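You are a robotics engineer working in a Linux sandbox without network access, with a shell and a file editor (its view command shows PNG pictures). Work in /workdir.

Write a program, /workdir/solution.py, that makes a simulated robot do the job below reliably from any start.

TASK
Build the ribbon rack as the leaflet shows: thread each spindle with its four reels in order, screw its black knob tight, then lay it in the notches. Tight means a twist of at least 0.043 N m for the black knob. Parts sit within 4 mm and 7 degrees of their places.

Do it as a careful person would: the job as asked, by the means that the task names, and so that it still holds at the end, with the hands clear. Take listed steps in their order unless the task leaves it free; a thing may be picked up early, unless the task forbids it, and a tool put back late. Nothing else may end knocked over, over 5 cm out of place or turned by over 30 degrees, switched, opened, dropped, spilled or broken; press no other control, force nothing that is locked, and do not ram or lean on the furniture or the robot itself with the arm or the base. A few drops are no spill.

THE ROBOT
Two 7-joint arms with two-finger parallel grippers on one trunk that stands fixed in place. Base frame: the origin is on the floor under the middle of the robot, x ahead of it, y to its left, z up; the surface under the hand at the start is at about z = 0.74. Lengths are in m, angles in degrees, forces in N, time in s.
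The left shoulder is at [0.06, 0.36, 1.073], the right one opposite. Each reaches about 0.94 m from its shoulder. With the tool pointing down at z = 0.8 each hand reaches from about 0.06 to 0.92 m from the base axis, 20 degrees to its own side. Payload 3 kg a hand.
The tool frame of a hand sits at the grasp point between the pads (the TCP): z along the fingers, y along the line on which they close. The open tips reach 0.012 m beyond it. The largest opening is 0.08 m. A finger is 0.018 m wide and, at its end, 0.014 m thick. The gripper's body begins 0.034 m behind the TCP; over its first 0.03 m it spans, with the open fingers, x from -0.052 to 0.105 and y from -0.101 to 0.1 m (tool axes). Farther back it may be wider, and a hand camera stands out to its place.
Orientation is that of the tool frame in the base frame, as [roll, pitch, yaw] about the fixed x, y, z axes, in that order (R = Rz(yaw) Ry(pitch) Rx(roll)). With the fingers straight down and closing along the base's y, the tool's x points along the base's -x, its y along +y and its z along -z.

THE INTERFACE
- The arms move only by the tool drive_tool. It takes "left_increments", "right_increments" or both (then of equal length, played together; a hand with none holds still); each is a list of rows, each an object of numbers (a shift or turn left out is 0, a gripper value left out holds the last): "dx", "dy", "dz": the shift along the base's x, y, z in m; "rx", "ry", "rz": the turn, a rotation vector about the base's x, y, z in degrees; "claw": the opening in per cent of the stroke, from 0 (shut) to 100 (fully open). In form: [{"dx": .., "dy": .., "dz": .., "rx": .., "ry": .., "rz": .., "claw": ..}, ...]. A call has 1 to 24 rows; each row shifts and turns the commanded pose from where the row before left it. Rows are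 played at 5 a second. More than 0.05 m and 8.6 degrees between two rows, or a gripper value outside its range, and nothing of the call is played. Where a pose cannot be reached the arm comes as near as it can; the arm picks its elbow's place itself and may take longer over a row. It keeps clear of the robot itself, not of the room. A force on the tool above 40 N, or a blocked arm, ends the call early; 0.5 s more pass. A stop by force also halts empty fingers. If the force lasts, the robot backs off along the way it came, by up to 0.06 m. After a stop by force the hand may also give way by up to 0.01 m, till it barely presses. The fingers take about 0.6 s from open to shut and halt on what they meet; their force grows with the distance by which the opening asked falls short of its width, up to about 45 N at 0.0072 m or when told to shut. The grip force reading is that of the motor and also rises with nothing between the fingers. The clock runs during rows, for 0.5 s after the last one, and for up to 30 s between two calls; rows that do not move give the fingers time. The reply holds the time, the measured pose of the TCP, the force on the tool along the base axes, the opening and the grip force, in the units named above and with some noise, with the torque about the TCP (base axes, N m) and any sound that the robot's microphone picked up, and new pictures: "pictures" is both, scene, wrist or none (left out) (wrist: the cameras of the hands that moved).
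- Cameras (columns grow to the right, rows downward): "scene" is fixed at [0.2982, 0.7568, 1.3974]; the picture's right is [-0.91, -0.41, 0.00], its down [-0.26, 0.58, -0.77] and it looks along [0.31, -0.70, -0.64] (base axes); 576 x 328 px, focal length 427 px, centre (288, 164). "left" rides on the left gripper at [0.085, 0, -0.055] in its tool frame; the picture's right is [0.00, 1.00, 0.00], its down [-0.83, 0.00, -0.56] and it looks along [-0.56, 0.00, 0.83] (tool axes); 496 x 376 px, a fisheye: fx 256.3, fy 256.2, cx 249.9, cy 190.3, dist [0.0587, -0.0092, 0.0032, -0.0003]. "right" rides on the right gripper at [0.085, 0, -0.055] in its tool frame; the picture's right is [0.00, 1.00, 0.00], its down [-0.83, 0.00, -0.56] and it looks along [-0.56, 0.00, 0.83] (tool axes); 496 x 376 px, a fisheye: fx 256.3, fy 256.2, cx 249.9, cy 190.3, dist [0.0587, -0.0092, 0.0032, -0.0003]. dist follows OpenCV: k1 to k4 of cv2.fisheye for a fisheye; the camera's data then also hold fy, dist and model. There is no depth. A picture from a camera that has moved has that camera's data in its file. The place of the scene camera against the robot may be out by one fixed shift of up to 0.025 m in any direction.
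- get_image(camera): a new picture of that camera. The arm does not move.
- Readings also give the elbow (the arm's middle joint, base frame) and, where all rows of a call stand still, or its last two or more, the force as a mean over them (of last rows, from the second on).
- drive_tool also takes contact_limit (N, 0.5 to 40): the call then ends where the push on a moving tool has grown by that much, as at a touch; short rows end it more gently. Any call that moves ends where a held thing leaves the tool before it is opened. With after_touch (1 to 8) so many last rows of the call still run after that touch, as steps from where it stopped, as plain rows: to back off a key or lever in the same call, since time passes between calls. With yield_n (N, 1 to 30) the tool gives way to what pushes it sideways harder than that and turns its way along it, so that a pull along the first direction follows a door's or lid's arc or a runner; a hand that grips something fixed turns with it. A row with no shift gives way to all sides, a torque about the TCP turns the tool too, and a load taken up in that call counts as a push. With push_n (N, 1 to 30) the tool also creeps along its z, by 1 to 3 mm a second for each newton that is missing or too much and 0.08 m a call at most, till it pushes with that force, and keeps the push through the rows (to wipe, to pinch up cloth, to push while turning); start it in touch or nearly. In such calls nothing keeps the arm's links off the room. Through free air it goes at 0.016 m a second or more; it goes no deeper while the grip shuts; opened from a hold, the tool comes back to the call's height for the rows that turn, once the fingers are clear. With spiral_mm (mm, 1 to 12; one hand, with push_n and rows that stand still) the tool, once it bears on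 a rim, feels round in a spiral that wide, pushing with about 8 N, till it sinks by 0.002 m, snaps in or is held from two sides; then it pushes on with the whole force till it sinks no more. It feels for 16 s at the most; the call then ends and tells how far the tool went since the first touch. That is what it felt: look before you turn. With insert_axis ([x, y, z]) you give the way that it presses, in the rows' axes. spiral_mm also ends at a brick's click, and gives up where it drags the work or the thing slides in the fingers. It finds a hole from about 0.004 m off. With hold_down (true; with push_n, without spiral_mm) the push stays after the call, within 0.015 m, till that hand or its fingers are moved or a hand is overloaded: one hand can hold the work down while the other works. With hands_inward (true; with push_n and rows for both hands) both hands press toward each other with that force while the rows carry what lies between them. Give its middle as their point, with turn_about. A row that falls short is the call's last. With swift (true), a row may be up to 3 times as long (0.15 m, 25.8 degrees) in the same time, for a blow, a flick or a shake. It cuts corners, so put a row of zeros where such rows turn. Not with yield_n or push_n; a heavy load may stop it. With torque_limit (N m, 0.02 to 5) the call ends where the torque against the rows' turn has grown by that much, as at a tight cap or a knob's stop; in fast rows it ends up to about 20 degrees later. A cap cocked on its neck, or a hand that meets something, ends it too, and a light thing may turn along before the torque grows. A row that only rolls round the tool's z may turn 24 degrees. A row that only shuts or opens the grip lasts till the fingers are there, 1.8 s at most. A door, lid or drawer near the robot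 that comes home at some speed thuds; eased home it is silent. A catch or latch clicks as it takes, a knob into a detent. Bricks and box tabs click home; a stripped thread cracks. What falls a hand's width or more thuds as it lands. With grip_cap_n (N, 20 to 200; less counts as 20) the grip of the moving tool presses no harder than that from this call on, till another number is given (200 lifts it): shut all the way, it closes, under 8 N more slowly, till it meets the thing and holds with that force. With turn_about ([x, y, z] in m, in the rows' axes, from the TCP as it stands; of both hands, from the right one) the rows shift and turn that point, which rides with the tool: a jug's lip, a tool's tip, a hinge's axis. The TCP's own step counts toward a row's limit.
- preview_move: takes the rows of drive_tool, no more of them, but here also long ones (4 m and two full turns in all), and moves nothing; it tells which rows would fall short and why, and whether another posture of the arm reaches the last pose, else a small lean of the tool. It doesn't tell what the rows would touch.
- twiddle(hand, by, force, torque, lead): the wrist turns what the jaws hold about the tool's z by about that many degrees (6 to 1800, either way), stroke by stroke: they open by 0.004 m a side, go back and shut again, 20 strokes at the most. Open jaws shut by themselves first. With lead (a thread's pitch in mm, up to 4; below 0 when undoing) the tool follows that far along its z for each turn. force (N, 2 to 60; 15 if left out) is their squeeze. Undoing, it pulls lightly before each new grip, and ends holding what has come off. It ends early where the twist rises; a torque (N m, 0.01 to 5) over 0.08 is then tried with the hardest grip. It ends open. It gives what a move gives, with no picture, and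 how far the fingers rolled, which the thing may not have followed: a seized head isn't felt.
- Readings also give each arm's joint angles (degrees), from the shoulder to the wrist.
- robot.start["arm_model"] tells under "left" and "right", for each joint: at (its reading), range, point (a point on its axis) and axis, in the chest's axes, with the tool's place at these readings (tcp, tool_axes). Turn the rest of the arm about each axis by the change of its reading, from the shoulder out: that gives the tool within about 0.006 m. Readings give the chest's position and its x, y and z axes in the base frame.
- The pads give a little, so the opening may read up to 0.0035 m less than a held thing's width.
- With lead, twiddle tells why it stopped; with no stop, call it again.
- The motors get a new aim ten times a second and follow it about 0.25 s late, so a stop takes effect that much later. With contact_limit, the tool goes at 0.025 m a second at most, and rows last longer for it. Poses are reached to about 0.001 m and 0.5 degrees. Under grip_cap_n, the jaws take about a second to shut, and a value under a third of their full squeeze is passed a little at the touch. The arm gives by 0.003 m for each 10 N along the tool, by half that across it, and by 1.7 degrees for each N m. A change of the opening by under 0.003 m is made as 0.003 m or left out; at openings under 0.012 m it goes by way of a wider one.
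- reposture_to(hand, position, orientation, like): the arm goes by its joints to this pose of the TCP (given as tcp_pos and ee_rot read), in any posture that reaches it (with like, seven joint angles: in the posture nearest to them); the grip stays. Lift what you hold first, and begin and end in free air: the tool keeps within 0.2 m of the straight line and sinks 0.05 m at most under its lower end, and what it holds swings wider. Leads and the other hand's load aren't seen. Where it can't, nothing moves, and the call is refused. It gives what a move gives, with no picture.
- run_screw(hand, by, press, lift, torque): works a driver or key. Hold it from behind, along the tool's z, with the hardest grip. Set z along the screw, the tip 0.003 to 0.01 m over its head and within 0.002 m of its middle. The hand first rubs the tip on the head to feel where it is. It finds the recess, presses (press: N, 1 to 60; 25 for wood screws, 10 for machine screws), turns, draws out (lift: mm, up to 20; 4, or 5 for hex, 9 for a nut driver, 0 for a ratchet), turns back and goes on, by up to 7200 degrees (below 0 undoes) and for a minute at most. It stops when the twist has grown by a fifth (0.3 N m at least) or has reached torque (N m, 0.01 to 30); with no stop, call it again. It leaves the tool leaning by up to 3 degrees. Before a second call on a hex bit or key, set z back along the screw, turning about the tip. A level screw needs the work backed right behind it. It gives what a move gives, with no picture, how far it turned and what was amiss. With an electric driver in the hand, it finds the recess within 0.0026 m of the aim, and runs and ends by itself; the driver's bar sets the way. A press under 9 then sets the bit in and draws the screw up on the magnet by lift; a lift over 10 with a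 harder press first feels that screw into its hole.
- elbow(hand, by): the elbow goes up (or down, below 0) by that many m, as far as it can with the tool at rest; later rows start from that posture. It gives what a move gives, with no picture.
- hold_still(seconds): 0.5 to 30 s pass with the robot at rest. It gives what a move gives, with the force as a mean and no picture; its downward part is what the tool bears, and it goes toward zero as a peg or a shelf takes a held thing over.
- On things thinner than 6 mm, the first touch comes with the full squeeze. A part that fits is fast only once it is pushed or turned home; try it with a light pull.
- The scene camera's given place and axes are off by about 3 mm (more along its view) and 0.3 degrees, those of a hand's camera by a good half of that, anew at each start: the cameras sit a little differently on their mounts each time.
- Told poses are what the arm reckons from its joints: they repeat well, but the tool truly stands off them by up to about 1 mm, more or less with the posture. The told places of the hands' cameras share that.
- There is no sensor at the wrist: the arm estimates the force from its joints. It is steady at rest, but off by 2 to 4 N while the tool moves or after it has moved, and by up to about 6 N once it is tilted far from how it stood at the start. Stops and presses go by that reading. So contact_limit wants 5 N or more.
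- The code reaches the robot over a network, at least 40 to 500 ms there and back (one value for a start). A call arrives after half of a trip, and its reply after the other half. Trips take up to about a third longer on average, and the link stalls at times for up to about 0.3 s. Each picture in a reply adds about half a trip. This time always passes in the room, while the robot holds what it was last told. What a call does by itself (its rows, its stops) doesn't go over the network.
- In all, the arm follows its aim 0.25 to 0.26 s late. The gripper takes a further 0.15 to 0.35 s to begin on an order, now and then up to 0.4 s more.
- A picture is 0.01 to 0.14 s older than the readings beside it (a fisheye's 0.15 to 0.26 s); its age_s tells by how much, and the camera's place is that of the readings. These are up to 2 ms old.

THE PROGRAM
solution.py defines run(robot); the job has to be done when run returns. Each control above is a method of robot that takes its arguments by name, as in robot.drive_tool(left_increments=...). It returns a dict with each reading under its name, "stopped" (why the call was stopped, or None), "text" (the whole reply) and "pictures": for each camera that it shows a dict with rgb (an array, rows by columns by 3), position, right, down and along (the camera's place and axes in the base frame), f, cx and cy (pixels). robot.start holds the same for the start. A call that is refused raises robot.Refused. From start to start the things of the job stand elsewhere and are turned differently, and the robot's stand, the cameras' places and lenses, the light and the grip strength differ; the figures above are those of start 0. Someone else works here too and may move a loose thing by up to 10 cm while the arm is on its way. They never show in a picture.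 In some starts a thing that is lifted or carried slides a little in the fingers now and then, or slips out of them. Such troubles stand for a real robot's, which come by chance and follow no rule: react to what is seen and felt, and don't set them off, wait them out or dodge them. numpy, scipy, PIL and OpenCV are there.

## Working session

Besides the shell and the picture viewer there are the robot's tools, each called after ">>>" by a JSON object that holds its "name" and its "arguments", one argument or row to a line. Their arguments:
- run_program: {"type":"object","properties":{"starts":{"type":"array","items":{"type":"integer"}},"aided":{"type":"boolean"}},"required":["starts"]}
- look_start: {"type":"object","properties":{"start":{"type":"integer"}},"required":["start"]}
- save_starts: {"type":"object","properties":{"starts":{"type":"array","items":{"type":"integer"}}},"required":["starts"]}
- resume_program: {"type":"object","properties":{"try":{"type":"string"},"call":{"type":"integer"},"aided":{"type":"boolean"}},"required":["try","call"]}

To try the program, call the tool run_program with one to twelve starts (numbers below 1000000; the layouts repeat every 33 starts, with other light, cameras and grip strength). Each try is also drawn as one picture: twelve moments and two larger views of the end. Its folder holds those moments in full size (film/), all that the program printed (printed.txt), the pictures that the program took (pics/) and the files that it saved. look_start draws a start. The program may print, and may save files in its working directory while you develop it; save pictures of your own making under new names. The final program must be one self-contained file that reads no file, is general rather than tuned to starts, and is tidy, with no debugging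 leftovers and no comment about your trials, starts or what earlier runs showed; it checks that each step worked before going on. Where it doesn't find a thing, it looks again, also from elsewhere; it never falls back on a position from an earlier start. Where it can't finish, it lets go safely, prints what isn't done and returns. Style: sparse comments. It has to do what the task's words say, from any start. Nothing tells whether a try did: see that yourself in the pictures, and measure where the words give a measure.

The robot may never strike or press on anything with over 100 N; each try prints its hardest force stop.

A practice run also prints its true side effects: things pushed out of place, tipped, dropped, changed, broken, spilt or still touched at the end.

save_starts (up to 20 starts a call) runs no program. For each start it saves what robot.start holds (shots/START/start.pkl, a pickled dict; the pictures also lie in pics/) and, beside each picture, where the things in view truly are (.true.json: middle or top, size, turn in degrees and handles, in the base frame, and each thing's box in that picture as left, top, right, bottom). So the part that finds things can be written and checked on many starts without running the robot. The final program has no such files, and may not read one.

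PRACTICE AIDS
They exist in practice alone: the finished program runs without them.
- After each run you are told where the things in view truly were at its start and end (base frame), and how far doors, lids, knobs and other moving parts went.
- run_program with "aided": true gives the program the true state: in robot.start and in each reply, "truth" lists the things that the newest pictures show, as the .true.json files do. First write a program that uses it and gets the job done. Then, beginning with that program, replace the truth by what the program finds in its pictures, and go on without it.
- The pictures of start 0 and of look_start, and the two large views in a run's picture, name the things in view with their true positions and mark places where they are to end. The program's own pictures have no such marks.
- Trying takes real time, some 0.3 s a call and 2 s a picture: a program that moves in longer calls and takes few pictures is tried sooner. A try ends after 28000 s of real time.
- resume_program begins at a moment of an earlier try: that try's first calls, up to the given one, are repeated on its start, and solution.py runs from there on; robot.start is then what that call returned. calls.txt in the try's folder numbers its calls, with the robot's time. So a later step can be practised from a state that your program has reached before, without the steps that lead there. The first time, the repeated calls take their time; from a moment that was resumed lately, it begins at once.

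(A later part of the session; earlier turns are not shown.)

```bash
cd /workdir && cat src/g_handling.py
```

```text
# ---------------------------------------------------------------- finding, lifting and putting down

# hand poses for looking over the table, for the left arm: x, y, z, yaw, forward lean
SURVEY = ((.55, .42, 1.02, 0, 0), (.72, .40, 1., 0, 0), (.70, .12, 1., 0, 0), (.66, -.06, .96, -80, 0),
          (.62, .04, .97, -170, 22), (.56, -.04, .96, 50, 0), (.55, .14, 1.02, 0, 0))
FOUND = .5
FALL = .005  # a leaning hand lets go this far above the table


class Handling:
    def __init__(self, robot):
        readings = dict(robot.start)
        self.arms = [Arm(robot, readings, name) for name in ('left', 'right')]
        self.things, self.surveys = [], 0

    def all(self, *kinds):
        return [t for t in self.things if t.kind in kinds]

    def other(self, arm):
        return self.arms[arm is self.arms[0]]

    def holder(self, thing):
        return next((arm for arm in self.arms if arm.load is thing), None)

    def obstacles(self, *but):
        return np.vstack([np.empty((0, 3))] + [t.cloud for t in self.things if t not in but and not self.holder(t)])

    def beside(self, thing, *but):
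        """The obstacles to gripping a thing; the fingertips may come close to what it lies on."""
        points = self.obstacles(thing, *but)
        return points - UP * .004 * (points[:, 2:] < thing.cloud[:, 2].min() + .002)

    def around(self, thing, but=None):
        return [t.body for t in self.known() if t not in (thing, but) and t.kind != 'leaflet' and apart(t.T, thing.T) < .3]

    def travel(self, arm, goal, width=None):
        """Up, across as low as is safe, and down."""
        if not self.other(arm).load and goal is not arm.home:
            self.park(self.other(arm))
        start, points = arm.tool, self.obstacles()
        for z in max(start[2, 3], goal[2, 3]) + np.arange(0, .2, .012):
            first, last = raised(start, z - start[2, 3]), raised(goal, z - goal[2, 3])
            way = np.array([first] + arm.between(first, last, .02))
            if room(arm, way, max(arm.width, width or 0), points, arm.load).min() > .018:
                break
        arm.straighten(raised(first, .03))
        arm.move(*[first] * int(apart(first, arm.tool) > .003), last, width=width)
        if apart(last, goal) > .001:
            arm.move(goal)

    def park(self, arm):
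        if arm.miss(arm.home) > .02:
            self.travel(arm, arm.home)

    def see(self, thing, views, enough=FOUND):
        """Corrects a resting thing's pose from pictures; tells whether it was there."""
        slack = .006, .006, 0, 0, 0, 0 if thing.plain else 4
        T, quality, _ = fit(*thing.body, views, slack, others=self.around(thing))
        if quality > enough:
            thing.T = T
        return quality > enough

    def expect(self, thing, view):
        before = thing.T
        if not self.see(thing, [view], .42) or apart(thing.T, before) > .008:
            thing.lost = True
            raise Trouble(f'the {thing.name} is not where it was')

    def survey(self):
        """Pictures of the whole table, from other places each time; a hand with a load looks alone."""
        views, aside = [], heading(130 * self.surveys) * .025 * bool(self.surveys)
        self.surveys += 1
        for arm in [arm for arm in self.arms if arm.load] or self.arms:
            hang = apply(arm.grasp, arm.load.points)[:, 2].max() if arm.load else 0
            for x, y, z, yaw, lean in SURVEY:
                goal = pose(aside + (x, y * arm.side, max(z, .93 + hang)), attitude(yaw * arm.side, (lean, 0)))
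                self.travel(arm, goal, None if arm.load else .08)
                views.append(arm.look())
        return views

    def known(self):
        return [t for t in self.things if not t.lost and not self.holder(t)]

    def taken(self, thing, T):
        """Whether a pose lies in or under a known thing, or is that of a like part."""
        cloud, core = apply(T, thing.points), thing.core[0]
        alike = [apply(t.T, p.centre) for t in self.known() for p in t.pieces if (p.tint, p.radius) == (core.tint, core.radius)]
        buried = ground(cloud, [t.body for t in self.known()]) > cloud[:, 2] + .004
        return buried.mean() > .25 or any(norm(apply(T, core.centre) - p) < .022 for p in alike)

    def choose(self, thing, views, level, askew=()):
        """Settles a lost thing on the best fit from poses flat on the table and poses that may be askew."""
        last, best = thing.T, (FOUND, None)
        for thing.T, loose in [(T, 0) for T in level] + [(T, 1) for T in askew]:
            slack = .006, .006, .005 * loose, 6 * loose, 6 * loose, 0 if thing.plain else 4
            T, quality, _ = fit(*thing.body, views, slack, others=self.around(thing))
            if quality - .08 * loose > best[0] and not self.taken(thing, T):
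                best = quality - .08 * loose, T
        thing.lost = best[1] is None
        thing.T = last if thing.lost else best[1]
        if not thing.plain and len(thing.turns) > 2:
            thing.T = thing.T @ pose(R=rot(UP * bearing(thing.T[2, :3])))

    def search(self, thing, views):
        """Looks for a lost thing where it was last, and in each way it can rest wherever the votes suggest it."""
        votes, trial = Votes(views, [t.body for t in self.known()]), copy.copy(thing)
        level, askew = [thing.T], [thing.T]
        for tilt, height in itertools.product(thing.tilts, (0, BASE_TOP, 2 * BASE_TOP)):
            trial.T = raised(thing.resting(tilt), height)
            starts = [T for T in votes.peaks(trial, 12) if not self.taken(trial, T)][:4]
            if not trial.plain:
                starts += [T @ inv(trial.T) @ ROUND[18] @ trial.T for T in starts]
            level += starts * (height == 0)
            askew += starts
        self.choose(thing, views, level, askew)

    def plan(self, thing, goal, target=None, without=(), grips=None):
        """The cheapest (cost, arm, grip) that takes a thing from where it is to a goal pose on a target."""
        best, here, there = (np.inf, None, None), self.beside(thing, *without), self.obstacles(thing, target, *without)
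        for grip, arm in itertools.product(grips or thing.grips, self.arms):
            options, cost = thing.turns @ grip.T, grip.cost + .3 * (arm.miss(arm.home) < .02)
            if goal is not None:
                cost += cheapest(arm, goal @ options, grip.opening, there, best[0] - cost)[0]
            if cost < best[0]:
                first, k = cheapest(arm, thing.T @ options, grip.opening, here, best[0] - cost)
                if k is not None:
                    best = cost + first, arm, grip.turned(thing.turns[k])
        return best

    def plan_pass(self, giver, held, thing, goal, target):
        """The cheapest (cost, giver's tool pose, taker's grip) for passing a thing to the hand that can take it to a goal."""
        best, taker, there = (np.inf, None, None), self.other(giver), self.obstacles(thing, target)
        for grip in thing.grips:
            last = grip.cost + cheapest(taker, goal @ thing.turns @ grip.T, grip.opening, there, best[0])[0]
            for option in map(grip.turned, thing.turns if last < best[0] else []):
                cost, T = meeting(giver, held, taker, option)
                if cost + last < best[0]:
                    best = cost + last, T, option
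        return best

    def plan_relay(self, thing, goal, target):
        """The cheapest (cost, arm, grip) for lifting a thing that is then passed to the other hand."""
        best, here = (np.inf, None, None), self.beside(thing)
        for grip, arm in itertools.product(thing.grips, self.arms):
            for turns in [thing.turns] if len(thing.turns) > 2 else thing.turns[:, None]:
                cost, k = cheapest(arm, thing.T @ turns @ grip.T, grip.opening, here, best[0] - grip.cost)
                if k is not None:
                    cost += grip.cost + self.plan_pass(arm, grip.turned(turns[k]), thing, goal, target)[0]
                    best = min(best, (cost, arm, grip.turned(turns[k])), key=lambda b: b[0])
        return best

    def plan_shove(self, thing):
        """The cheapest (cost, arm, tool poses) for pushing a thing toward free room with shut fingers."""
        best, cloud, points, others = (np.inf, None, None), thing.cloud, self.obstacles(thing), self.around(thing)
        middle, free = cloud.mean(0), cKDTree(points * FLAT)
        for angle, count in itertools.product(range(0, 360, 15), (6, 9, 12, 15, 19)):
            steps = heading(angle) * np.arange(count)[:, None, None] * .01
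            ahead, aside = ((cloud - middle) @ rot(UP * angle))[:, :2].T
            rear = ahead[abs(aside) < .015].min()
            path, moved = middle + heading(angle) * (rear - .02) + steps, cloud + steps
            tip = ground(path + heading(np.arange(0, 360, 45)) * .017, others).max() + .003
            if tip > cloud[(abs(aside) < .015) & (ahead < rear + .01), 2].max() - .004:
                continue
            below, end = ground(moved, others), moved[-1] * FLAT
            reach = min(norm(end.mean(0) - arm.shoulder * FLAT) for arm in self.arms)
            wants = np.array([.03 - free.query(end)[0].min(), NEAR + .05 - end[:, 0].min(), reach - .74])
            cost = 300 * (below > moved[..., 2] + .003).mean() + 30 * (below[-1] > TABLE).mean() + count / 10
            cost += ((np.maximum(wants, 0) / .015) ** 2).sum()
            for arm, turn in itertools.product(self.arms, range(0, 360, 45)) if cost < best[0] else ():
                way = np.array([pose(p * FLAT + UP * (tip + .012), attitude(angle + turn)) for p in path[:, 0]])
                total = cost + arm.strain(way).max()
                if total < best[0] and min(room(arm, way, 0, points[points[:, 2] > tip]).min(), room(arm, way[:1], 0, cloud)[0]) > .004:
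                    best = total, arm, way
        return best

    def reach(self, arm, goal, target):
        """Of the load's poses that look like a goal, the one that the hand reaches best, if any."""
        goals = goal @ arm.load.turns
        k = cheapest(arm, goals @ inv(arm.grasp), arm.grip.opening, self.obstacles(target))[1]
        return None if k is None else goals[k]

    def close_on(self, arm, thing, grip):
        tool = thing.T @ grip.T
        if arm.feel(tool, 10) > .004:
            raise Trouble(f'the fingers met something beside the {thing.name}')
        arm.move(tool, within=.0006)
        arm.jaws(grip.girth + .004, 0)
        if abs(arm.width - grip.girth) > .003:
            arm.jaws(grip.opening)
            raise Trouble(f'the {thing.name} is not between the fingers')

    def pick(self, arm, thing, grip):
        rise = max(thing.cloud[:, 2].max() + .032 - (thing.T @ grip.T)[2, 3], .035)
        self.travel(arm, raised(thing.T @ grip.T, rise), grip.opening)
        self.expect(thing, arm.look())
        self.close_on(arm, thing, grip)
        self.see(thing, [arm.look()])
        arm.load, arm.grasp, arm.grip = thing, inv(arm.tool) @ thing.T, grip

    def check_grasp(self, arm, view):
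        """Measures how the load now sits in the fingers."""
        thing, best, view.held = arm.load, (.33, None), []
        for drop, slide in itertools.product((0, .005, .01, .016), (0, -.003, .003) if thing.parts else (0,)):
            T = raised(thing.T, -drop) @ pose(UP * slide)
            T, quality, _ = fit(thing.pieces, T, [view], (.003, .0005, .004, .3, 2, .5), view.tool, self.around(thing))
            if quality > best[0] + .03:
                best = quality, T
            if best[0] > .8:
                break
        if best[1] is None:
            raise Trouble(f'the {thing.name} has moved in the fingers')
        arm.grasp, thing.T = inv(view.tool) @ best[1], best[1]
        view.held = [thing.body]

    def hand_over(self, giver, tool, grip):
        thing, taker = giver.load, self.other(giver)
        self.travel(giver, tool)
        self.check_grasp(giver, giver.look())
        ready = thing.T @ grip.T @ pose(-UP * .065)
        self.travel(taker, pose(Y * taker.side * .13) @ ready, grip.opening)
        taker.move(ready)
        view = taker.look()
        T, quality, _ = fit(*thing.body, [view], (.002, .002, .002, 1.5, 1.5, 1.5), thing.T @ grip.T)
        if quality < .4 or giver.width < giver.grip.girth - .004:
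            raise Trouble(f'the {thing.name} is not where it was held out')
        thing.T = T
        self.close_on(taker, thing, grip)
        taker.load, taker.grasp, taker.grip = thing, inv(taker.tool) @ thing.T, grip
        giver.load = None
        giver.jaws(giver.grip.opening)
        back = giver.tool @ pose(-UP * .06)
        giver.move(back, pose(Y * giver.side * .1) @ back)
        self.park(giver)

    def lift(self, thing, goal, target=None, grips=None):
        """Gets a thing into a hand that can take it to a goal; gives that arm, if there is one."""
        for arm in self.arms:
            if arm.load and arm.load is not thing:
                self.shift(arm.load, False)
        arm, long = self.holder(thing), thing.kind in ('cheek', 'spindle')
        if not arm:
            _, arm, grip = self.plan(thing, goal, target, grips=grips)
            if not arm and long:
                _, arm, grip = self.plan_relay(thing, goal, target)
            if not arm:
                return None
            self.pick(arm, thing, grip)
        if self.reach(arm, goal, target) is not None:
            return arm
        if long:
            _, tool, grip = self.plan_pass(arm, Grip(arm.grip.girth, inv(arm.grasp)), thing, goal, target)
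            if grip:
                self.hand_over(arm, tool, grip)
                return self.other(arm)

    def hover(self, arm, over, target):
        """Carries the load to a pose over its target and measures both there."""
        self.travel(arm, over @ inv(arm.grasp))
        view = arm.look()
        self.check_grasp(arm, view)
        if target:
            self.expect(target, view)

    @staticmethod
    def descend(arm, goal, clear, beyond=.002):
        """Lowers the load gently from a clear height; if it does not get down, lifts it again."""
        tool = goal @ inv(arm.grasp)
        arm.move(raised(tool, clear), within=.0004, step=.02)
        arm.feel(raised(tool, -beyond))
        down = arm.tool[2, 3] - tool[2, 3] < .003
        if not down:
            arm.move(raised(tool, clear + .01), step=.02)
        return down

    def lower(self, arm, goal, target, clear, beyond=.002):
        frame = target or Thing('block', pose())
        seat = inv(frame.T) @ goal
        for aside in (0, .0012, -.0012):
            self.hover(arm, raised(frame.T @ seat, clear + .035), target)
            if self.descend(arm, frame.T @ pose(X * aside) @ seat, clear, beyond):
                return
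        raise Trouble(f'the {arm.load.name} catches on its way down')

    @staticmethod
    def let_go(arm, thing, opening=None):
        """Opens and draws back; gives a view of what was left."""
        arm.load = None
        arm.jaws(opening or arm.grip.opening)
        back = arm.tool @ pose(-UP * .02)
        arm.move(back, raised(back, max(thing.cloud[:, 2].max() + .045 - back[2, 3], .02)), step=.02)
        return arm.look()

    def spots(self, thing, shared, away=None, wide=0):
        """Free places on the table, the best first; shared: both hands reach them."""
        stays = thing.upright and not self.holder(thing)
        grid = np.stack(np.meshgrid(np.arange(.52, .84, .01), np.arange(-.5, .55, .01), 0), -1).reshape(-1, 3)
        grid = np.vstack([grid, thing.T[:3, 3] * FLAT])
        reach = np.array([norm((grid - arm.shoulder) * FLAT, axis=1) for arm in self.arms])
        reach = reach.max(0) if shared else reach.min(0)
        cost = np.where(reach < .775, (np.maximum(.62 - grid[:, 0], 0) / .06) ** 2 + np.maximum(reach - .75, 0) * 20, np.inf)
        for other in self.things:
            if other is not thing:
                cloud = other.cloud
                gap = cKDTree(cloud * FLAT).query(grid)[0]
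                wanted = .15 if other is away else .1 if cloud[:, 2].max() > TABLE + .05 else .07 if other.grips else .04
                cost += np.where(gap > .035, (np.maximum(max(wanted, wide) - gap, 0) / .025) ** 2, np.inf)
        cost += norm(grid - thing.T[:3, 3] * FLAT, axis=1)
        cost[-1] -= 1.5 * stays
        found = []
        for k in np.argsort(cost):
            if np.isfinite(cost[k]) and len(found) < 6 and all(norm(grid[k] - spot) > .04 for spot in found):
                found.append(grid[k])
        return found

    def set_down(self, thing, goal, fall=0):
        """Takes a thing to a pose on the table, or just above it; tells whether there was a way."""
        arm = self.lift(thing, raised(goal, fall))
        if arm:
            self.lower(arm, self.reach(arm, raised(goal, fall), None), None, .008, 0 if fall else .002)
            view = self.let_go(arm, thing)
            thing.T = goal
            self.expect(thing, view)
        return bool(arm)

    def shift(self, thing, shared, away=None):
        """Stands a thing on a free place, unless it is on one."""
        for _ in range(4):
            for spot in self.spots(thing, shared, away):
                goal = pose(spot + UP * TABLE)
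                if thing.upright and not self.holder(thing) and apart(goal, thing.T) < .004 or self.set_down(thing, goal):
                    return
            if away or self.holder(thing):
                break
            self.loosen(thing)
        raise Trouble(f'no way to stand the {thing.name} on a free place')

    def neighbours(self, thing, goal=None, target=None):
        """The loose parts by their distance from a thing or its goal."""
        places = [T for T in (pose(thing.cloud.mean(0)), goal) if T is not None]
        loose = [t for t in self.known() if t.grips and not t.parts and t not in (thing, target)]
        return sorted(loose, key=lambda t: min(apart(t.T, T) for T in places) - .08 * (t.kind == 'spindle'))

    def blocker(self, thing, goal=None, target=None):
        """A loose part that keeps the hands from a thing or from its goal, if there is one."""
        if not self.holder(thing) and not self.plan(thing, goal, target)[1]:
            near = self.neighbours(thing, goal, target)[:5]
            for group in [[t] for t in near] + [near[:count + 1] for count in range(1, len(near))]:
                if self.plan(thing, goal, target, group)[1]:
                    return group[-1]

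    def loosen(self, thing):
        """For a thing that no grip reaches: takes a neighbour away, or else pushes it toward free room."""
        blocker = self.blocker(thing)
        if not blocker:
            cost, arm, way = self.plan_shove(thing)
            close = [t for t in self.neighbours(thing) if apart(t.T, pose(thing.cloud.mean(0))) < .11]
            if cost < 8 or arm and not close:
                self.shove(arm, thing, way)
                raise Trouble(f'the {thing.name} had to be pushed')
            if not close:
                raise Trouble(f'no grip reaches the {thing.name}')
            blocker = close[0]
        self.shift(blocker, False, thing)

    def shove(self, arm, thing, way):
        self.travel(arm, raised(way[0], .06), .002)
        thing.lost = True
        if arm.feel(way[0]) < .004:
            arm.feel(way[-1], 12)
        arm.move(raised(arm.tool, .06))

    def tip_up(self, thing):
        """Tips a reel or knob upright with a leaning hand, or takes it a step toward that; tells whether there was a way."""
        spots, trial = self.spots(thing, False, wide=.15), copy.copy(thing)
        if any(self.set_down(thing, pose(spot + UP * TABLE), FALL) for spot in spots):
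            return True
        for spot, turn, arm in itertools.product(spots, (0, 40, -40), self.arms):
            trial.T = pose(spot, rot(UP * (bearing(arm.shoulder - spot) + turn))) @ thing.resting(90)
            if self.plan(trial, pose(spot + UP * (TABLE + FALL)), without=[thing])[1]:
                if any(self.set_down(thing, trial.T, fall) for fall in (0, FALL, .012)):
                    return True
        return any(self.set_down(thing, pose(spot) @ thing.resting(180)) for spot in spots)

    def fetch(self, thing, goal, target, grips=None):
        """Lifts a thing for a goal, if need be after standing it up, clearing the way or bringing it nearer."""
        for _ in range(7):
            if thing.upright or thing.kind in ('cheek', 'spindle'):
                arm = self.lift(thing, goal, target, grips)
                if arm:
                    return arm
            elif self.tip_up(thing):
                continue
            blocker = self.blocker(thing, goal, target)
            if blocker:
                self.shift(blocker, False, thing)
            else:
                self.shift(thing, True)
        raise Trouble(f'no way to lift the {thing.name}')
```

```bash
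cd /workdir && cat src/e_arm.py src/f_plan.py
```

```text
# ---------------------------------------------------------------- the arms

class Trouble(Exception):
    pass


DOWN = np.diag([-1., 1., -1.])


def attitude(yaw, lean=(0, 0)):
    """Fingers down, the camera looking toward yaw, the fingers then leant toward (x, y) in degrees."""
    return rot([lean[1], -lean[0], 0]) @ rot(UP * yaw) @ DOWN


def yaw_and_lean(R):
    z = R[:, 2]
    lean = unit(z[:2]) * np.degrees(np.arctan2(norm(z[:2]), -z[2]))
    return bearing((attitude(0, lean).T @ R)[:, 0] * [1, -1, 1]), lean


def row(shift=(0, 0, 0), turn=(0, 0, 0)):
    return dict(zip(('dx', 'dy', 'dz', 'rx', 'ry', 'rz'), map(float, [*shift, *turn])))


def claw(width):
    return {'claw': float(np.clip(width / .0008, 0, 100))}


class Arm:
    def __init__(self, robot, readings, name):
        self.robot, self.readings, self.name = robot, readings, name
        self.side = 1 if name == 'left' else -1
        self.shoulder = readings['chest position'] + readings['arm_model'][name]['point'][0] @ np.array(readings['chest axes'])
        self.home = pose((.52, .66 * self.side, 1.), attitude(0))
        self.camera = Camera()
        self.load = self.grasp = self.grip = None  # the thing held, its pose in the tool's frame and the grip on it

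    def read(self, key):
        return np.array(self.readings[f'{self.name}_{key}'])

    @property
    def told(self):
        return pose(self.read('tcp_pos'), Rotation.from_euler('xyz', self.read('ee_rot'), degrees=True).as_matrix())

    @property
    def tool(self):
        return pose(self.camera.offset) @ self.told

    @property
    def width(self):
        return float(self.read('gripper_width'))

    def links(self, poses):
        """With the elbow up: the wrist's middle from the shoulder, the forearm's axis and the way from wrist to flange."""
        z = poses[..., :3, 2]
        flange = poses[..., :3, 3] - .207 * z - self.shoulder
        forearm = unit(flange * FLAT)
        for _ in range(3):
            out = unit(forearm - z * (forearm * z).sum(-1, keepdims=True))
            wrist = flange - .088 * out
            span = norm(wrist, axis=-1)
            dip = np.arccos(np.clip((span ** 2 + .0476) / (.7856 * span), -1, 1)) + .2116 - np.arcsin(wrist[..., 2] / span)
            forearm = unit(wrist * FLAT) * np.cos(dip)[..., None] - UP * np.sin(dip)[..., None]
        return wrist, forearm, out

    def posture(self, poses):
        """How far the arm is stretched, and the wrist's three angles, the last from mid range."""
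        x, z = poses[..., :3, 0], poses[..., :3, 2]
        wrist, forearm, out = self.links(poses)
        twist = np.arccos(np.clip((unit(np.cross(forearm, z)) * unit(np.cross(UP, wrist))).sum(-1), -1, 1))
        bend = np.arccos(np.clip((forearm * z).sum(-1), -1, 1))
        roll = np.arctan2((np.cross(out, x) * z).sum(-1), -(out * x).sum(-1))
        return norm(wrist, axis=-1), np.degrees(twist), np.degrees(bend), wrap(np.degrees(roll) * self.side + 45)

    def strain(self, poses):
        """How awkward each pose is; infinite where it is out of reach."""
        stretch, twist, bend, roll = self.posture(poses)
        cost = np.maximum(stretch - .69, 0) * 60 + (twist / 60) ** 2 * 15 / (bend + 1) + (roll / 150) ** 6 + abs(roll) * .001
        return np.where((stretch < .716) & (twist < 95) & (bend > 6 + twist / 5) & (abs(roll) < 152), cost, np.inf)

    def between(self, start, goal, step=.04):
        """Poses on the straight way to a goal, turning the way that keeps the wrist in its range."""
        ends = []
        for T in (start, goal):
            yaw, lean = yaw_and_lean(T[:3, :3])
            near = bearing(T[:3, 3] - self.shoulder) + (self.posture(T)[3] - 45) * self.side
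            ends.append(np.r_[T[:3, 3], near + wrap(yaw - near), lean])
        change = ends[1] - ends[0]
        count = int(max(norm(change[:3]) / step, (abs(change[3]) + norm(change[4:])) / 8)) + 1
        return [pose(s[:3], attitude(s[3], s[4:])) for s in np.linspace(*ends, count + 1)[1:]]

    def drive(self, rows, **options):
        for i in range(0, len(rows), 24):
            try:
                reply = self.robot.drive_tool(**{f'{self.name}_increments': rows[i:i + 24]}, **options)
            except self.robot.Refused as refusal:
                raise Trouble(f'a move was refused: {refusal}')
            self.readings.update(reply)
            if self.load:
                self.load.T = self.tool @ self.grasp
                if self.width < self.grip.girth - .004 or 'left the tool' in (reply['stopped'] or ''):
                    thing, self.load = self.load, None
                    thing.lost = True
                    raise Trouble(f'the {thing.name} slipped out')
            if reply['stopped']:
                return reply['stopped']

    def rows(self, goals, step=.04):
        rows, now = [], self.tool
        for goal in goals:
            for T in self.between(now, goal, step):
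                rows.append(row(T[:3, 3] - now[:3, 3], rotvec(T[:3, :3] @ now[:3, :3].T)))
                now = T
            rows.append(row())
        return rows

    def miss(self, goal):
        """The distance from a pose, a degree counting as a millimetre."""
        return max(norm(goal[:3, 3] - self.tool[:3, 3]), norm(rotvec(goal[:3, :3] @ self.tool[:3, :3].T)) / 1000)

    def move(self, *goals, within=.004, step=.04, width=None):
        for _ in range(4):
            rows = self.rows(goals, step)
            rows[-1].update(claw(width) if width else {})
            stopped = self.drive(rows)
            if stopped:
                raise Trouble(f'the {self.name} arm stopped: {stopped}')
            goals = goals[-1:]
            if self.miss(goals[0]) < within:
                return
        if self.miss(goals[0]) > max(within, .0015):
            raise Trouble(f'the {self.name} arm fell short')

    def straighten(self, where):
        """If the elbow has drifted aside, goes to a pose in free air and brings it back up there."""
        joints = self.read('joint angles')
        if abs(joints[2]) > 28:
            self.move(where, within=.05)
            like = [-bearing(self.links(self.tool)[0]) * self.side, 25, 0, joints[3], 0, joints[5], self.posture(self.tool)[3] - 45]
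            with contextlib.suppress(self.robot.Refused):
                self.readings.update(self.robot.reposture_to(
                    hand=self.name, position=self.read('tcp_pos').tolist(), orientation=self.read('ee_rot').tolist(), like=list(map(float, like))))

    def feel(self, goal, force=8):
        """Goes slowly toward a pose until it touches; gives the way that was left."""
        self.drive(self.rows([goal], .01), contact_limit=force)
        return norm(goal[:3, 3] - self.tool[:3, 3])

    def jaws(self, *widths):
        if self.drive([claw(width) for width in widths]):
            self.drive([claw(widths[-1])])

    def rest(self, seconds):
        self.readings.update(self.robot.hold_still(seconds=seconds))

    def look(self):
        self.drive([row()])
        reply = self.robot.get_image(camera=self.name)
        self.readings.update(reply)
        return View(self.camera, reply['pictures'][self.name], self.told, self.width, [self.load.body] if self.load else [])


# ---------------------------------------------------------------- things and grips

# boxes round the hand by their corners, for y > 0; the first two ride with the finger
HAND = np.array([[(-10.5, 0, -5), (10.5, 15, 12)], [(-10.5, 0, -34), (10.5, 27, -5)], [(-24, 0, -50), (24, 102, -34)],
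                 [(-33, 0, -110), (33, 102, -50)], [(-54, 0, -110), (0, 21, -42)], [(30, 0, -110), (100, 18, -44)],
                 [(100, 0, -110), (113, 18, -52)], [(-55, 0, -260), (55, 55, -110)]]) / 1000
ROUND = np.array([pose(R=rot(UP * a)) for a in range(0, 360, 10)])
ANGLES = (0, 10, -10, 20, -20, 30, 38, 45, 52, -35, -45, -55)


def hand_boxes(width):
    boxes = HAND.copy()
    boxes[:2, :, 1] += width / 2
    return boxes


def fill(boxes, count):
    """Points through the boxes and their mirror images."""
    steps = np.array(list(itertools.product(np.linspace(0, 1, count), repeat=3)))
    points = (boxes[:, :1] + (boxes[:, 1:] - boxes[:, :1]) * steps).reshape(-1, 3)
    return np.vstack([points, points * [1, -1, 1]])


def distance(boxes, T, points):
    """From the boxes at a pose, and their mirror images, to the nearest of the points."""
    local = apply(inv(T), points)[:, None]
    local[..., 1] = abs(local[..., 1])
    return (np.maximum(np.maximum(boxes[:, 0] - local, local - boxes[:, 1]), 0) ** 2).sum(-1).min(initial=1) ** .5


class Grip:
    """A tool pose in a part's frame, the part's width there and how much the grip is disliked."""

    def __init__(self, girth, T, cost=0):
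        self.girth, self.T, self.cost = girth, T, cost
        self.opening = min(girth * 1.1 + .016, .08)

    def turned(self, turn):
        return Grip(self.girth, turn @ self.T, self.cost)


def grip_at(girth, height, angle, shift=0, back=0, turn=0):
    """A grip near a part's axis, the fingers swung by angle from the top about their closing line."""
    T = pose(R=rot(UP * turn)) @ pose((shift, 0, height), rot(Y * angle) @ DOWN) @ pose(-UP * back)
    return Grip(girth, T, 20 * abs(shift) + 200 * back)


def by_faces(length):
    """Grips on the two ends of a round part that lies on its side."""
    return [Grip(length, grip_at(0, length / 2, 90, back=.004).T @ pose(R=rot(UP * a)), 1) for a in (90, -90)]


def by_edges(along, lean, turn):
    """A grip across the height of a cheek that lies flat, the fingertips just short of its lower face."""
    low, reach = TAB * (along != 0), .012 * heading(lean)[0] + .0105 * abs(heading(lean)[1])
    R = rot(UP * lean) @ rot(Y * -90) @ rot(UP * turn)
    return Grip(.07 - low, pose((reach - .0035, along, .035 + low / 2), R), 1 + abs(lean) / 10 + (along == 0))


BY_KNOB = grip_at(.029, SHOULDER + .023, 0)
BY_REELS = [Grip(.049, grip_at(0, COLLAR + 2 * REEL, 90 + a, shift=.006).T @ pose(R=rot(UP * turn)), turn / 400 + abs(a) / 20)
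            for a in (0, 15, -15) for turn in (0, 180)]
BY_EDGES = [by_edges(*way) for way in itertools.product((.048, -.048, 0), (0, 18, -18, 35, -35), (90, -90))]


class Thing:
    def __init__(self, kind, T):
        self.kind, self.T = kind, T
        self.name = kind + ' reel' * (kind in REELS)
        self.core, self.parts, self.lost = SHAPES[kind], {}, False  # parts: the things mounted on it, with their seats
        self.turns, self.tilts, grips = ROUND, [0], []  # the poses that look alike, and the ways it can rest
        if kind == 'cheek':
            self.turns, self.tilts = ROUND[::18], [0, 90]
            grips = [grip_at(.009, .058, a, s, turn=90) for a in ANGLES for s in (0, .016, -.016, .05, -.05)] + BY_EDGES
        elif kind == 'spindle':
            self.tilts = [0, 96.3]
            grips = [grip_at(.01, .11, a) for a in ANGLES] + [grip_at(.035, .007, a) for a in (96, -96, 120, -115)]
            grips += [grip_at(.01, .05, a, back=.004) for a in (96, -96, 120, -115)]
        elif kind == 'knob':
            self.tilts = [0, 90, 180]
            grips = [grip_at(.029, .022, a, back=b) for a in ANGLES for b in (0, .005, .01)]
            grips += [grip_at(.029, .022, -38, back=.01), grip_at(.029, .015, -128, back=.003), grip_at(.029, .016, 180)]
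            grips += [grip_at(.029, .024, a, back=.002) for a in (90, -90)] + by_faces(.031)
        elif kind in REELS:
            self.turns, self.tilts = np.vstack([ROUND, pose(UP * REEL, rot(Y * 180)) @ ROUND]), [0, 90]
            grips = [grip_at(.049, .016, a, back=b) for a in ANGLES for b in (0, .004, .009)]
            grips += [grip_at(.049, .012, 90, back=.002)] + by_faces(REEL)
        self.grips = [grip for grip in grips if distance(HAND[2:], grip.T, self.points) > .004]

    @property
    def pieces(self):
        pieces, level = list(self.core), self.kind == 'spindle' and abs(self.T[2, 2]) < .5
        for (part, seat), slide in zip(self.parts.items(), SPREAD):
            pieces += [p.moved(raised(seat, slide * level)) for p in part.pieces]
        return pieces

    @property
    def body(self):
        return self.pieces, self.T

    @property
    def points(self):
        return np.vstack([p.cloud for p in self.pieces if p.tint != 'white' and (p.tint != 'table' or p is self.core[0])])

    @property
    def cloud(self):
        return apply(self.T, self.points)

    @property
    def upright(self):
        return (self.T @ self.turns)[:, 2, 2].max() > .99

    @property
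    def plain(self):
        """Whether it looks the same from all sides."""
        return abs(self.T[2, 2]) > .99 and self.kind not in ('base', 'block', 'cheek')

    def resting(self, tilt):
        T = pose(R=rot(Y * tilt))
        corners = apply(T, np.vstack([p.points for p in self.pieces]))
        return pose(UP * (TABLE - corners[:, 2].min()) - (corners.min(0) + corners.max(0)) * FLAT / 2) @ T


def above_table(boxes, poses):
    return (poses[:, 2, :3] @ fill(boxes, 2).T).min(1) + poses[:, 2, 3] > TABLE + .0005


def ground(points, bodies):
    """The height of what stands at each point's place, seen from above."""
    eye = np.array([.7, 0, 50])
    rays = unit(points.reshape(-1, 3) - eye)
    return np.maximum(eye[2] + cast(eye, rays, bodies)[0] * rays[:, 2], TABLE).reshape(points.shape[:-1])


def room(arm, poses, width, points, load=None):
    """The gap between the hand, with its wrist and its load, and the points, at each pose; none if it meets the table."""
    boxes = hand_boxes(width)
    if load:
        cloud = apply(arm.grasp, load.points)
        boxes = np.vstack([boxes, [[cloud.min(0) * [1, 0, 1], np.maximum(cloud.max(0), cloud.min(0) * [1, -1, 1])]]])
    gaps = above_table(boxes, poses).astype(float)
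    wrist, forearm, _ = arm.links(poses)
    for k in np.flatnonzero(gaps):
        near = points[norm(points - poses[k, :3, 3], axis=1) < .2 + .25 * norm(poses[k, :2, 2])]
        limb = arm.shoulder + wrist[k] - forearm[k] * np.array([0, .08, .16])[:, None]
        gaps[k] = min(distance(boxes, poses[k], near), norm(near[:, None] - limb, axis=-1).min(initial=1) - .075)
    return gaps


def cheapest(arm, poses, width, points, bound=np.inf):
    """The cost and index of the best pose for the hand to come down to."""
    lean = np.degrees(np.arccos(np.clip(-poses[:, 2, 2], -1, 1)))
    costs = arm.strain(poses) + (lean / 25) ** 2 + lean / 40 + (poses[:, 2, 1] / .07) ** 2
    costs[(lean > 57) | ~above_table(hand_boxes(width), poses)] = np.inf
    best = bound, None
    for k in np.argsort(costs):
        if costs[k] >= best[0]:
            break
        way = np.array([raised(poses[k], h) for h in ((0, .025, .05, .08) if lean[k] > 5 else (0,))])
        gap = room(arm, way, width, points).min()
        if gap > .004:
            best = min(best, (costs[k] + (max(.025 - gap, 0) / .01) ** 2, k), key=lambda b: b[0])
    return best if best[1] is not None else (np.inf, None)


def meeting(giver, held, taker, grip):
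    """The cost and the giver's tool pose for holding a thing out so that the taker can get a grip on it."""
    relative = inv(held.T) @ grip.T
    if not -.5 < relative[2, 2] < .7:
        return np.inf, None
    boxes, points = hand_boxes(grip.opening), fill(hand_boxes(held.opening), 6)
    gap = min(distance(boxes, relative @ pose(-UP * back), points) for back in (0, .03))
    up, across = -unit(UP + relative[:3, 2]), unit(relative[:3, 2] - UP)
    level = pose(R=np.array([across, np.cross(up, across), up])) @ pose(-relative[:3, 3])
    poses = np.array([pose((x, .04, .965), rot(UP * (90 * giver.side + a))) @ level for x in (.62, .68) for a in range(-30, 31, 15)])
    costs = giver.strain(poses) + taker.strain(poses @ relative) + (max(.025 - gap, 0) / .01) ** 2 + 10 * abs(poses[:, 2, 1])
    return costs.min() if gap > .004 else np.inf, poses[costs.argmin()]
```

```bash
cd /workdir && cat src/a_geometry.py src/b_parts.py src/d_search.py; cat ex20.py
```

```text
"""Builds the ribbon rack: two cheeks in the base, two threaded spindles in the notches."""
import collections
import contextlib
import copy
import itertools

import cv2
import numpy as np
from scipy.optimize import least_squares
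from scipy.spatial import ConvexHull, cKDTree
from scipy.spatial.transform import Rotation

TABLE, NEAR, FAR = .74, .47, .96  # the height of the top; its near edge and the end of reach
X, Y, UP = np.eye(3)
FLAT = np.array([1., 1., 0.])
norm = np.linalg.norm


# ---------------------------------------------------------------- geometry

def rot(vector):
    return Rotation.from_rotvec(vector, degrees=True).as_matrix()


def rotvec(R):
    return Rotation.from_matrix(R).as_rotvec(degrees=True)


def unit(v):
    return v / np.maximum(norm(v, axis=-1, keepdims=True), 1e-12)


def heading(angle):
    a = np.radians(angle)
    return np.stack([np.cos(a), np.sin(a), 0 * a], -1)


def bearing(v):
    return np.degrees(np.arctan2(v[..., 1], v[..., 0]))


def wrap(angle):
    return (angle + 180) % 360 - 180


def pose(p=(0, 0, 0), R=np.eye(3)):
    T = np.eye(4)
    T[:3, :3], T[:3, 3] = R, p
    return T


def inv(T):
    return pose(-T[:3, 3] @ T[:3, :3], T[:3, :3].T)


def apply(T, points):
    return points @ T[:3, :3].T + T[:3, 3]


def raised(T, by):
    return pose(UP * by) @ T


def apart(A, B):
    return norm(A[:3, 3] - B[:3, 3])


def nudge(change):
    return pose(change[:3], rot(change[3:6]))


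class Piece:
    """A convex solid of one tint; shapes are lists of pieces. Pieces tinted like the table only hide others."""

    def __init__(self, tint, points):
        hull = ConvexHull(points)
        self.tint = tint
        self.points = hull.points[hull.vertices]
        self.planes = np.unique(hull.equations.round(7), axis=0)
        self.centre = self.points.mean(0)
        self.radius = norm(self.points - self.centre, axis=1).max()
        a, b, c = hull.points[hull.simplices.T]
        count = int(self.radius / .004) + 2
        cloud = np.vstack([self.points, np.linspace(np.linspace(a, b, count), c, count).reshape(-1, 3)])
        self.cloud = cloud[np.unique(np.rint(cloud / min(.007 + self.radius / 20, .02)), axis=0, return_index=True)[1]]

    def moved(self, T):
        piece, normals = copy.copy(self), self.planes[:, :3] @ T[:3, :3].T
        piece.points, piece.centre, piece.cloud = (apply(T, p) for p in (self.points, self.centre, self.cloud))
        piece.planes = np.c_[normals, self.planes[:, 3] - normals @ T[:3, 3]]
        return piece

    def entry(self, origin, rays):
        """How far each ray runs before it enters the piece."""
        depth = np.full(len(rays), np.inf)
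        to = self.centre - origin
        close = to @ to - np.maximum(rays @ to, 0) ** 2 < self.radius ** 2
        if close.any():
            slope = rays[close] @ self.planes[:, :3].T + 1e-12
            t = -(self.planes[:, :3] @ origin + self.planes[:, 3]) / slope
            near, far = np.where(slope < 0, t, -np.inf).max(1), np.where(slope > 0, t, np.inf).min(1)
            depth[close] = np.where((near < far) & (near > 0), near, np.inf)
        return depth


def turned(tint, *profile):
    """A round piece from (radius, height) pairs in mm."""
    ring = heading(np.arange(0, 360, 12)) * 1.0036
    return Piece(tint, np.vstack([ring * r + UP * z for r, z in profile]) / 1000)


def box(tint, xs, ys, zs):
    return Piece(tint, np.array(list(itertools.product(xs, ys, zs))) / 1000)


def plate(tint, xs, *corners):
    """A flat piece from (y, z) corners in mm."""
    return Piece(tint, np.array([(x, y, z) for x in xs for y, z in corners]) / 1000)


def slab(tint, half_x, half_y, corner, zs):
    arc = heading(np.arange(0, 91, 30))[:, :2] * corner + [half_x - corner, half_y - corner]
    return Piece(tint, np.array([(i * x, j * y, z) for x, y in arc for i in (1, -1) for j in (1, -1) for z in zs]) / 1000)


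# ---------------------------------------------------------------- the parts

# log colour against the table top: (brightness, red - green, green - blue) and the spread of each
TINTS = {
    'table': ((-.05, 0, 0), (.3, .055, .06)),
    'white': ((.2, 0, 0), (.3, .07, .07)),
    'black': ((-1.15, .01, -.06), (.3, .09, .1)),
    'wood': ((-.25, .17, .24), (.4, .07, .09)),
    'brown': ((-1.15, .31, .25), (.4, .08, .1)),
    'red': ((-.85, 1.05, -.08), (.5, .22, .14)),
    'orange': ((-.55, .62, .7), (.5, .13, .17)),
    'yellow': ((-.35, .16, 1.05), (.5, .11, .25)),
    'green': ((-.75, -.56, .62), (.5, .16, .17)),
    'teal': ((-.65, -.95, -.03), (.5, .25, .13)),
    'blue': ((-.65, -.4, -.65), (.5, .15, .17)),
    'purple': ((-.55, .36, -.68), (.5, .12, .15)),
    'pink': ((-.15, .54, -.29), (.45, .13, .11)),
}
TINT_INDEX = {name: i for i, name in enumerate(TINTS)}
TINT_MEAN, TINT_SPREAD = np.array(list(TINTS.values()), np.float32).transpose(1, 0, 2)

# from the leaflet, head to knob: the front spindle (ruler side), then the back one
ORDER = (('red', 'orange', 'yellow', 'green'), ('teal', 'blue', 'purple', 'pink'))
REELS = ORDER[0] + ORDER[1]

REEL, COLLAR, SHOULDER, TIP, MIDDLE = .024, .029, .129, .134, .079  # a reel's height; heights on a spindle
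SLOT, NOTCH, BASE_TOP, TAB, AXLE = .059, .034, .014, .008, .0555  # on the base
SPREAD = 0, .002, .002, .004, 0  # how the reels and the knob sit along a level spindle
LEAFLET_LEAN = .577


def cheek_shape():
    faces = (-4.5, 4.5)
    pieces = [plate('brown', faces, (-60, 8), (60, 8), (60, 46), (-60, 46)),
              plate('brown', faces, (-34, 0), (34, 0), (35, 8), (-35, 8)),
              plate('brown', faces, (-27.3, 46), (27.3, 46), (27.3, 62), (23.5, 70), (-23.5, 70), (-27.3, 62))]
    for s in (1, -1):
        pieces.append(plate('brown', faces, (40.7 * s, 46), (60 * s, 46), (60 * s, 58), (52 * s, 70), (44.5 * s, 70), (40.7 * s, 62)))
    return pieces


def reel_shape(tint):
    return [turned(tint, (23.5, 1.1), (23.5, 22.9)), *(turned(tint, (24.9, z), (24.9, z + .1)) for z in (0, 23.9)),
            *(turned('table', (25, z), (25, z + 1.1)) for z in (.05, 22.85)), turned('white', (12, -.05), (12, 24.05))]


SHAPES = {
    'base': [slab('wood', 84.1, 81.1, 8, (13.9, 14)), slab('brown', 85, 82, 9, (0, 13)),
             box('brown', (53.5, 64.5), (-36, 36), (13.9, 14.05)), box('brown', (-53.5, -64.5), (-36, 36), (13.9, 14.05)),
             box('yellow', (-76, 76), (-77, -65), (13.9, 14.05))],
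    'block': [slab('wood', 50, 55, 6, (0, 15.5))],
    'leaflet': [Piece('table', [(x + z * LEAFLET_LEAN, y, z) for x in (-.005, .01) for y in (-.235, .235) for z in (0, .27)])],
    'cheek': cheek_shape(),
    'spindle': [turned('wood', (16.8, 0), (17.8, 1), (17.8, 13.4)), turned('wood', (11, 26), (11, 29)),
                turned('wood', (4.9, 13), (4.9, 128.3)), turned('yellow', (2.7, 128.3), (2.7, 133.5))],
    'knob': [turned('black', (14.7, 17), (14.7, 29), (12.8, 31)), turned('black', (5.8, 3), (5.8, 17)), turned('black', (11, 0), (11, 3))],
    **{tint: reel_shape(tint) for tint in REELS},
}

# the gripper in its tool frame; the finger is the one on +y, shut
PALM = [box('table', (-24, 24), (-101, 101), (-34, -110)), box('table', (-53, -30), (-20, 20), (-42, -85))]
FINGER = [box('black', (-9.5, 9.5), (0, 14), (-9, 12)), plate('table', (-10, 10), (0, -8), (14, -4), (27, -22), (27, -34), (8, -34))]
CAMERA = pose((.085, 0, -.055), np.array([[0, -.8266, -.5628], [1, 0, 0], [0, -.5628, .8266]]))


class Votes:
    """How many of the views see each tint through each cell above the table, known things left out."""
    CELL = .004
    LEVELS = TABLE + np.array([.012, .026, .044, .066, .095, .125])

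    def __init__(self, views, known=()):
        self.xs, self.ys = np.arange(.42, 1.04, self.CELL), np.arange(-.66, .68, self.CELL)
        cells = np.stack(np.meshgrid(self.LEVELS, self.ys, self.xs, indexing='ij')[::-1], -1)
        total, weight = 0, 0
        for view in views:
            pixels = view.project(cells)
            u, v = np.moveaxis(np.clip(pixels + .5, 0, view.size - 1).astype(int), -1, 0)
            w = np.float32(view.shows(pixels) * view.free[v // 4, u // 4] * (.25 / norm(cells - view.origin, axis=-1)) ** 3)
            sketch = view.sketch(known)
            new = np.stack([cv2.dilate(np.uint8(sketch == tint), np.ones((3, 3))) == 0 for tint in range(len(TINTS))], -1)
            total = total + view.likeness(cv2.GaussianBlur(view.rgb, (0, 0), .7))[v, u] * new[v // 4, u // 4] * w[..., None]
            weight = weight + w
        self.share = total / (weight[..., None] + .1)

    def pattern(self, pieces, rest):
        """The votes that a part would get, less their mean, by (level, tint)."""
        corners = apply(rest, np.vstack([p.points for p in pieces]))
        n = int(norm(corners[:, :2], axis=1).max() / self.CELL) + 5
        span = np.arange(-n, n + 1) * self.CELL
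        eyes = heading(np.arange(0, 360, 45)) * np.array([.08, .2] * 4)[:, None] + UP * (TABLE + .32)
        kernels = {}
        for level in np.flatnonzero(self.LEVELS < corners[:, 2].max() + .006):
            cells = np.stack(np.meshgrid(span, span, self.LEVELS[level]), -1).reshape(-1, 3)
            seen = np.array([cast(eye, unit(cells - eye), [(pieces, rest)])[1] for eye in eyes]).reshape(-1, len(span), len(span))
            near = cv2.dilate(np.uint8((seen >= 0).mean(0) > .45), cv2.getStructuringElement(cv2.MORPH_ELLIPSE, (9, 9))) > 0
            for tint in np.unique(seen[seen > TINT_INDEX['white']]):
                share = (seen == tint).mean(0)
                if share.max() > .45:
                    kernels[level, tint] = np.float32((share - share[near].mean()) * near)
        return kernels

    def peaks(self, thing, count):
        """The likeliest poses of a thing that rests as it does at the origin."""
        kernels, rest, yaws = self.pattern(*thing.body), thing.T, np.arange(0, 1 if thing.plain else 360, 6)
        power = {key: (k * k).sum() for key, k in kernels.items()}
        scores = np.zeros((len(yaws), len(self.ys), len(self.xs)), np.float32)
        for (level, tint), kernel in kernels.items():
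            share, middle = np.ascontiguousarray(self.share[level, ..., tint]), len(kernel) // 2
            for i, yaw in enumerate(yaws):
                turned_kernel = cv2.warpAffine(kernel, cv2.getRotationMatrix2D((middle, middle), -float(yaw), 1), kernel.shape)
                scores[i] += cv2.filter2D(share, -1, turned_kernel) / power[level, tint] ** .5
        best = scores.max(0) / sum(p ** .5 for p in power.values())
        rows, cols = np.nonzero((best == cv2.dilate(best, np.ones((7, 7)))) & (best > .1) & (self.xs > NEAR) & (self.xs < FAR))
        order = np.argsort(-best[rows, cols])[:count]
        return [pose((self.xs[c], self.ys[r], 0), rot(UP * yaws[scores[:, r, c].argmax()])) @ rest
                for r, c in zip(rows[order], cols[order])]

    def leaflet(self):
        """The pose of the leaflet's foot: the leaning plane on which the views agree about printed colours."""
        printed = (self.share[..., TINT_INDEX['black']:] ** 2).sum(-1)
        level, along = np.meshgrid(np.arange(1, len(self.LEVELS)), np.arange(-.18, .181, .008))
        back = (self.LEVELS[level] - TABLE) * LEAFLET_LEAN
        feet = np.stack(np.meshgrid(np.arange(.86, .97, self.CELL), np.arange(-.3, .4, .01)), -1).reshape(-1, 1, 1, 2)
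        best = 0, None
        for yaw in range(-24, 25, 2):
            spots = feet + np.stack([back, along], -1) @ rot(UP * yaw)[:2, :2].T
            col, line = np.moveaxis(np.rint((spots - [self.xs[0], self.ys[0]]) / self.CELL).astype(int), -1, 0)
            score = printed[level, line, np.minimum(col, len(self.xs) - 1)].mean((1, 2))
            if score.max() > best[0]:
                best = score.max(), pose((*feet[score.argmax()].ravel(), TABLE), rot(UP * yaw))
        return best[1]


def calibrate(views, reels):
    """Fits each camera's mount and each arm's offset so that all views agree on the reels' white rings."""
    cameras, marks = list(dict.fromkeys(view.camera for view in views)), []
    for view in views:
        seen = []
        for i, (pieces, T, others) in enumerate(reels):
            T, quality, _ = fit(pieces, T, [view], (.01, .01, 0, 0, 0, 0), others=others, reaches=(7, 4))
            if quality > .4:
                T, quality, _ = fit(pieces[-1:], T, [view], (.01, .01, 0, 0, 0, 0), others=others + [(pieces[:-1], T)], reaches=(2, 2))
                if quality > .65:
                    seen.append([i, *view.project(apply(T, UP * REEL))])
        if seen:
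            marks.append((view, np.array(seen)))
    tops = np.reshape([apply(T, UP * REEL) for _, T, _ in reels], (-1, 3))
    spread = np.array([.003] * 3 + [.4] * 3 + [.0007, .0007, .001])
    size = len(cameras) * len(spread)

    def misses(x):
        for camera, change in zip(cameras, x[:size].reshape(len(cameras), -1) * spread):
            camera.mount, camera.offset = CAMERA @ nudge(change), change[6:]
        points = tops + x[size:].reshape(-1, 2) @ np.eye(2, 3) * .01
        return np.concatenate([(v.project(points[m[:, 0].astype(int)]) - m[:, 1:]).ravel() / .3 for v, m in marks] + [x])

    misses(least_squares(misses, np.zeros(size + 2 * len(reels)), loss='soft_l1').x)


_P={'cheek':.6,'spindle':.35,'knob':.3}; _DONE=[]; _G=[None,None]; _RNG=[None]
_dr=Arm.drive
def _d(self,rows,**opt):
    t=self.load
    if _RNG[0] is None: _RNG[0]=np.random.default_rng(int(abs(self.readings['left_tcp_pos'][0]*1e4+self.readings['right_tcp_pos'][1]*1e5))+int(self.readings['pictures']['left']['rgb'].sum()))
    if not _DONE and any('base' in x['name'] and x['centre'][:2]==[.616,.216] for x in self.readings.get('truth') or []): _DONE.extend([0]*4)
    if t and not opt and 'travel' in _who(3):
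        key=(self.name,id(t),id(self.grip))
        if _G[0]!=key: _G[:]=key,(int(_RNG[0].integers(2,22)) if (t,bool(t.parts)) not in _DONE and len(_DONE)<4 and _RNG[0].random()<_P.get(t.kind,.06) else None)
        if _G[1] is not None:
            k=_G[1]
            if k<len(rows)-1:
                rows=[dict(r) for r in rows[:k+4]]; rows[k].update(claw(self.width+.007)); _G[1]=None; _DONE.append((t,bool(t.parts)))
                self.load=None; _dr(self,rows); t.T=self.tool@self.grasp; t.lost=True
                raise Trouble(f'TEST dropped the {t.name} ({len(t.parts)} parts) at {t.T[:3,3].round(3)} row {k}')
            _G[1]=max(k-len(rows),0)
    return _dr(self,rows,**opt)
Arm.drive=_d
```

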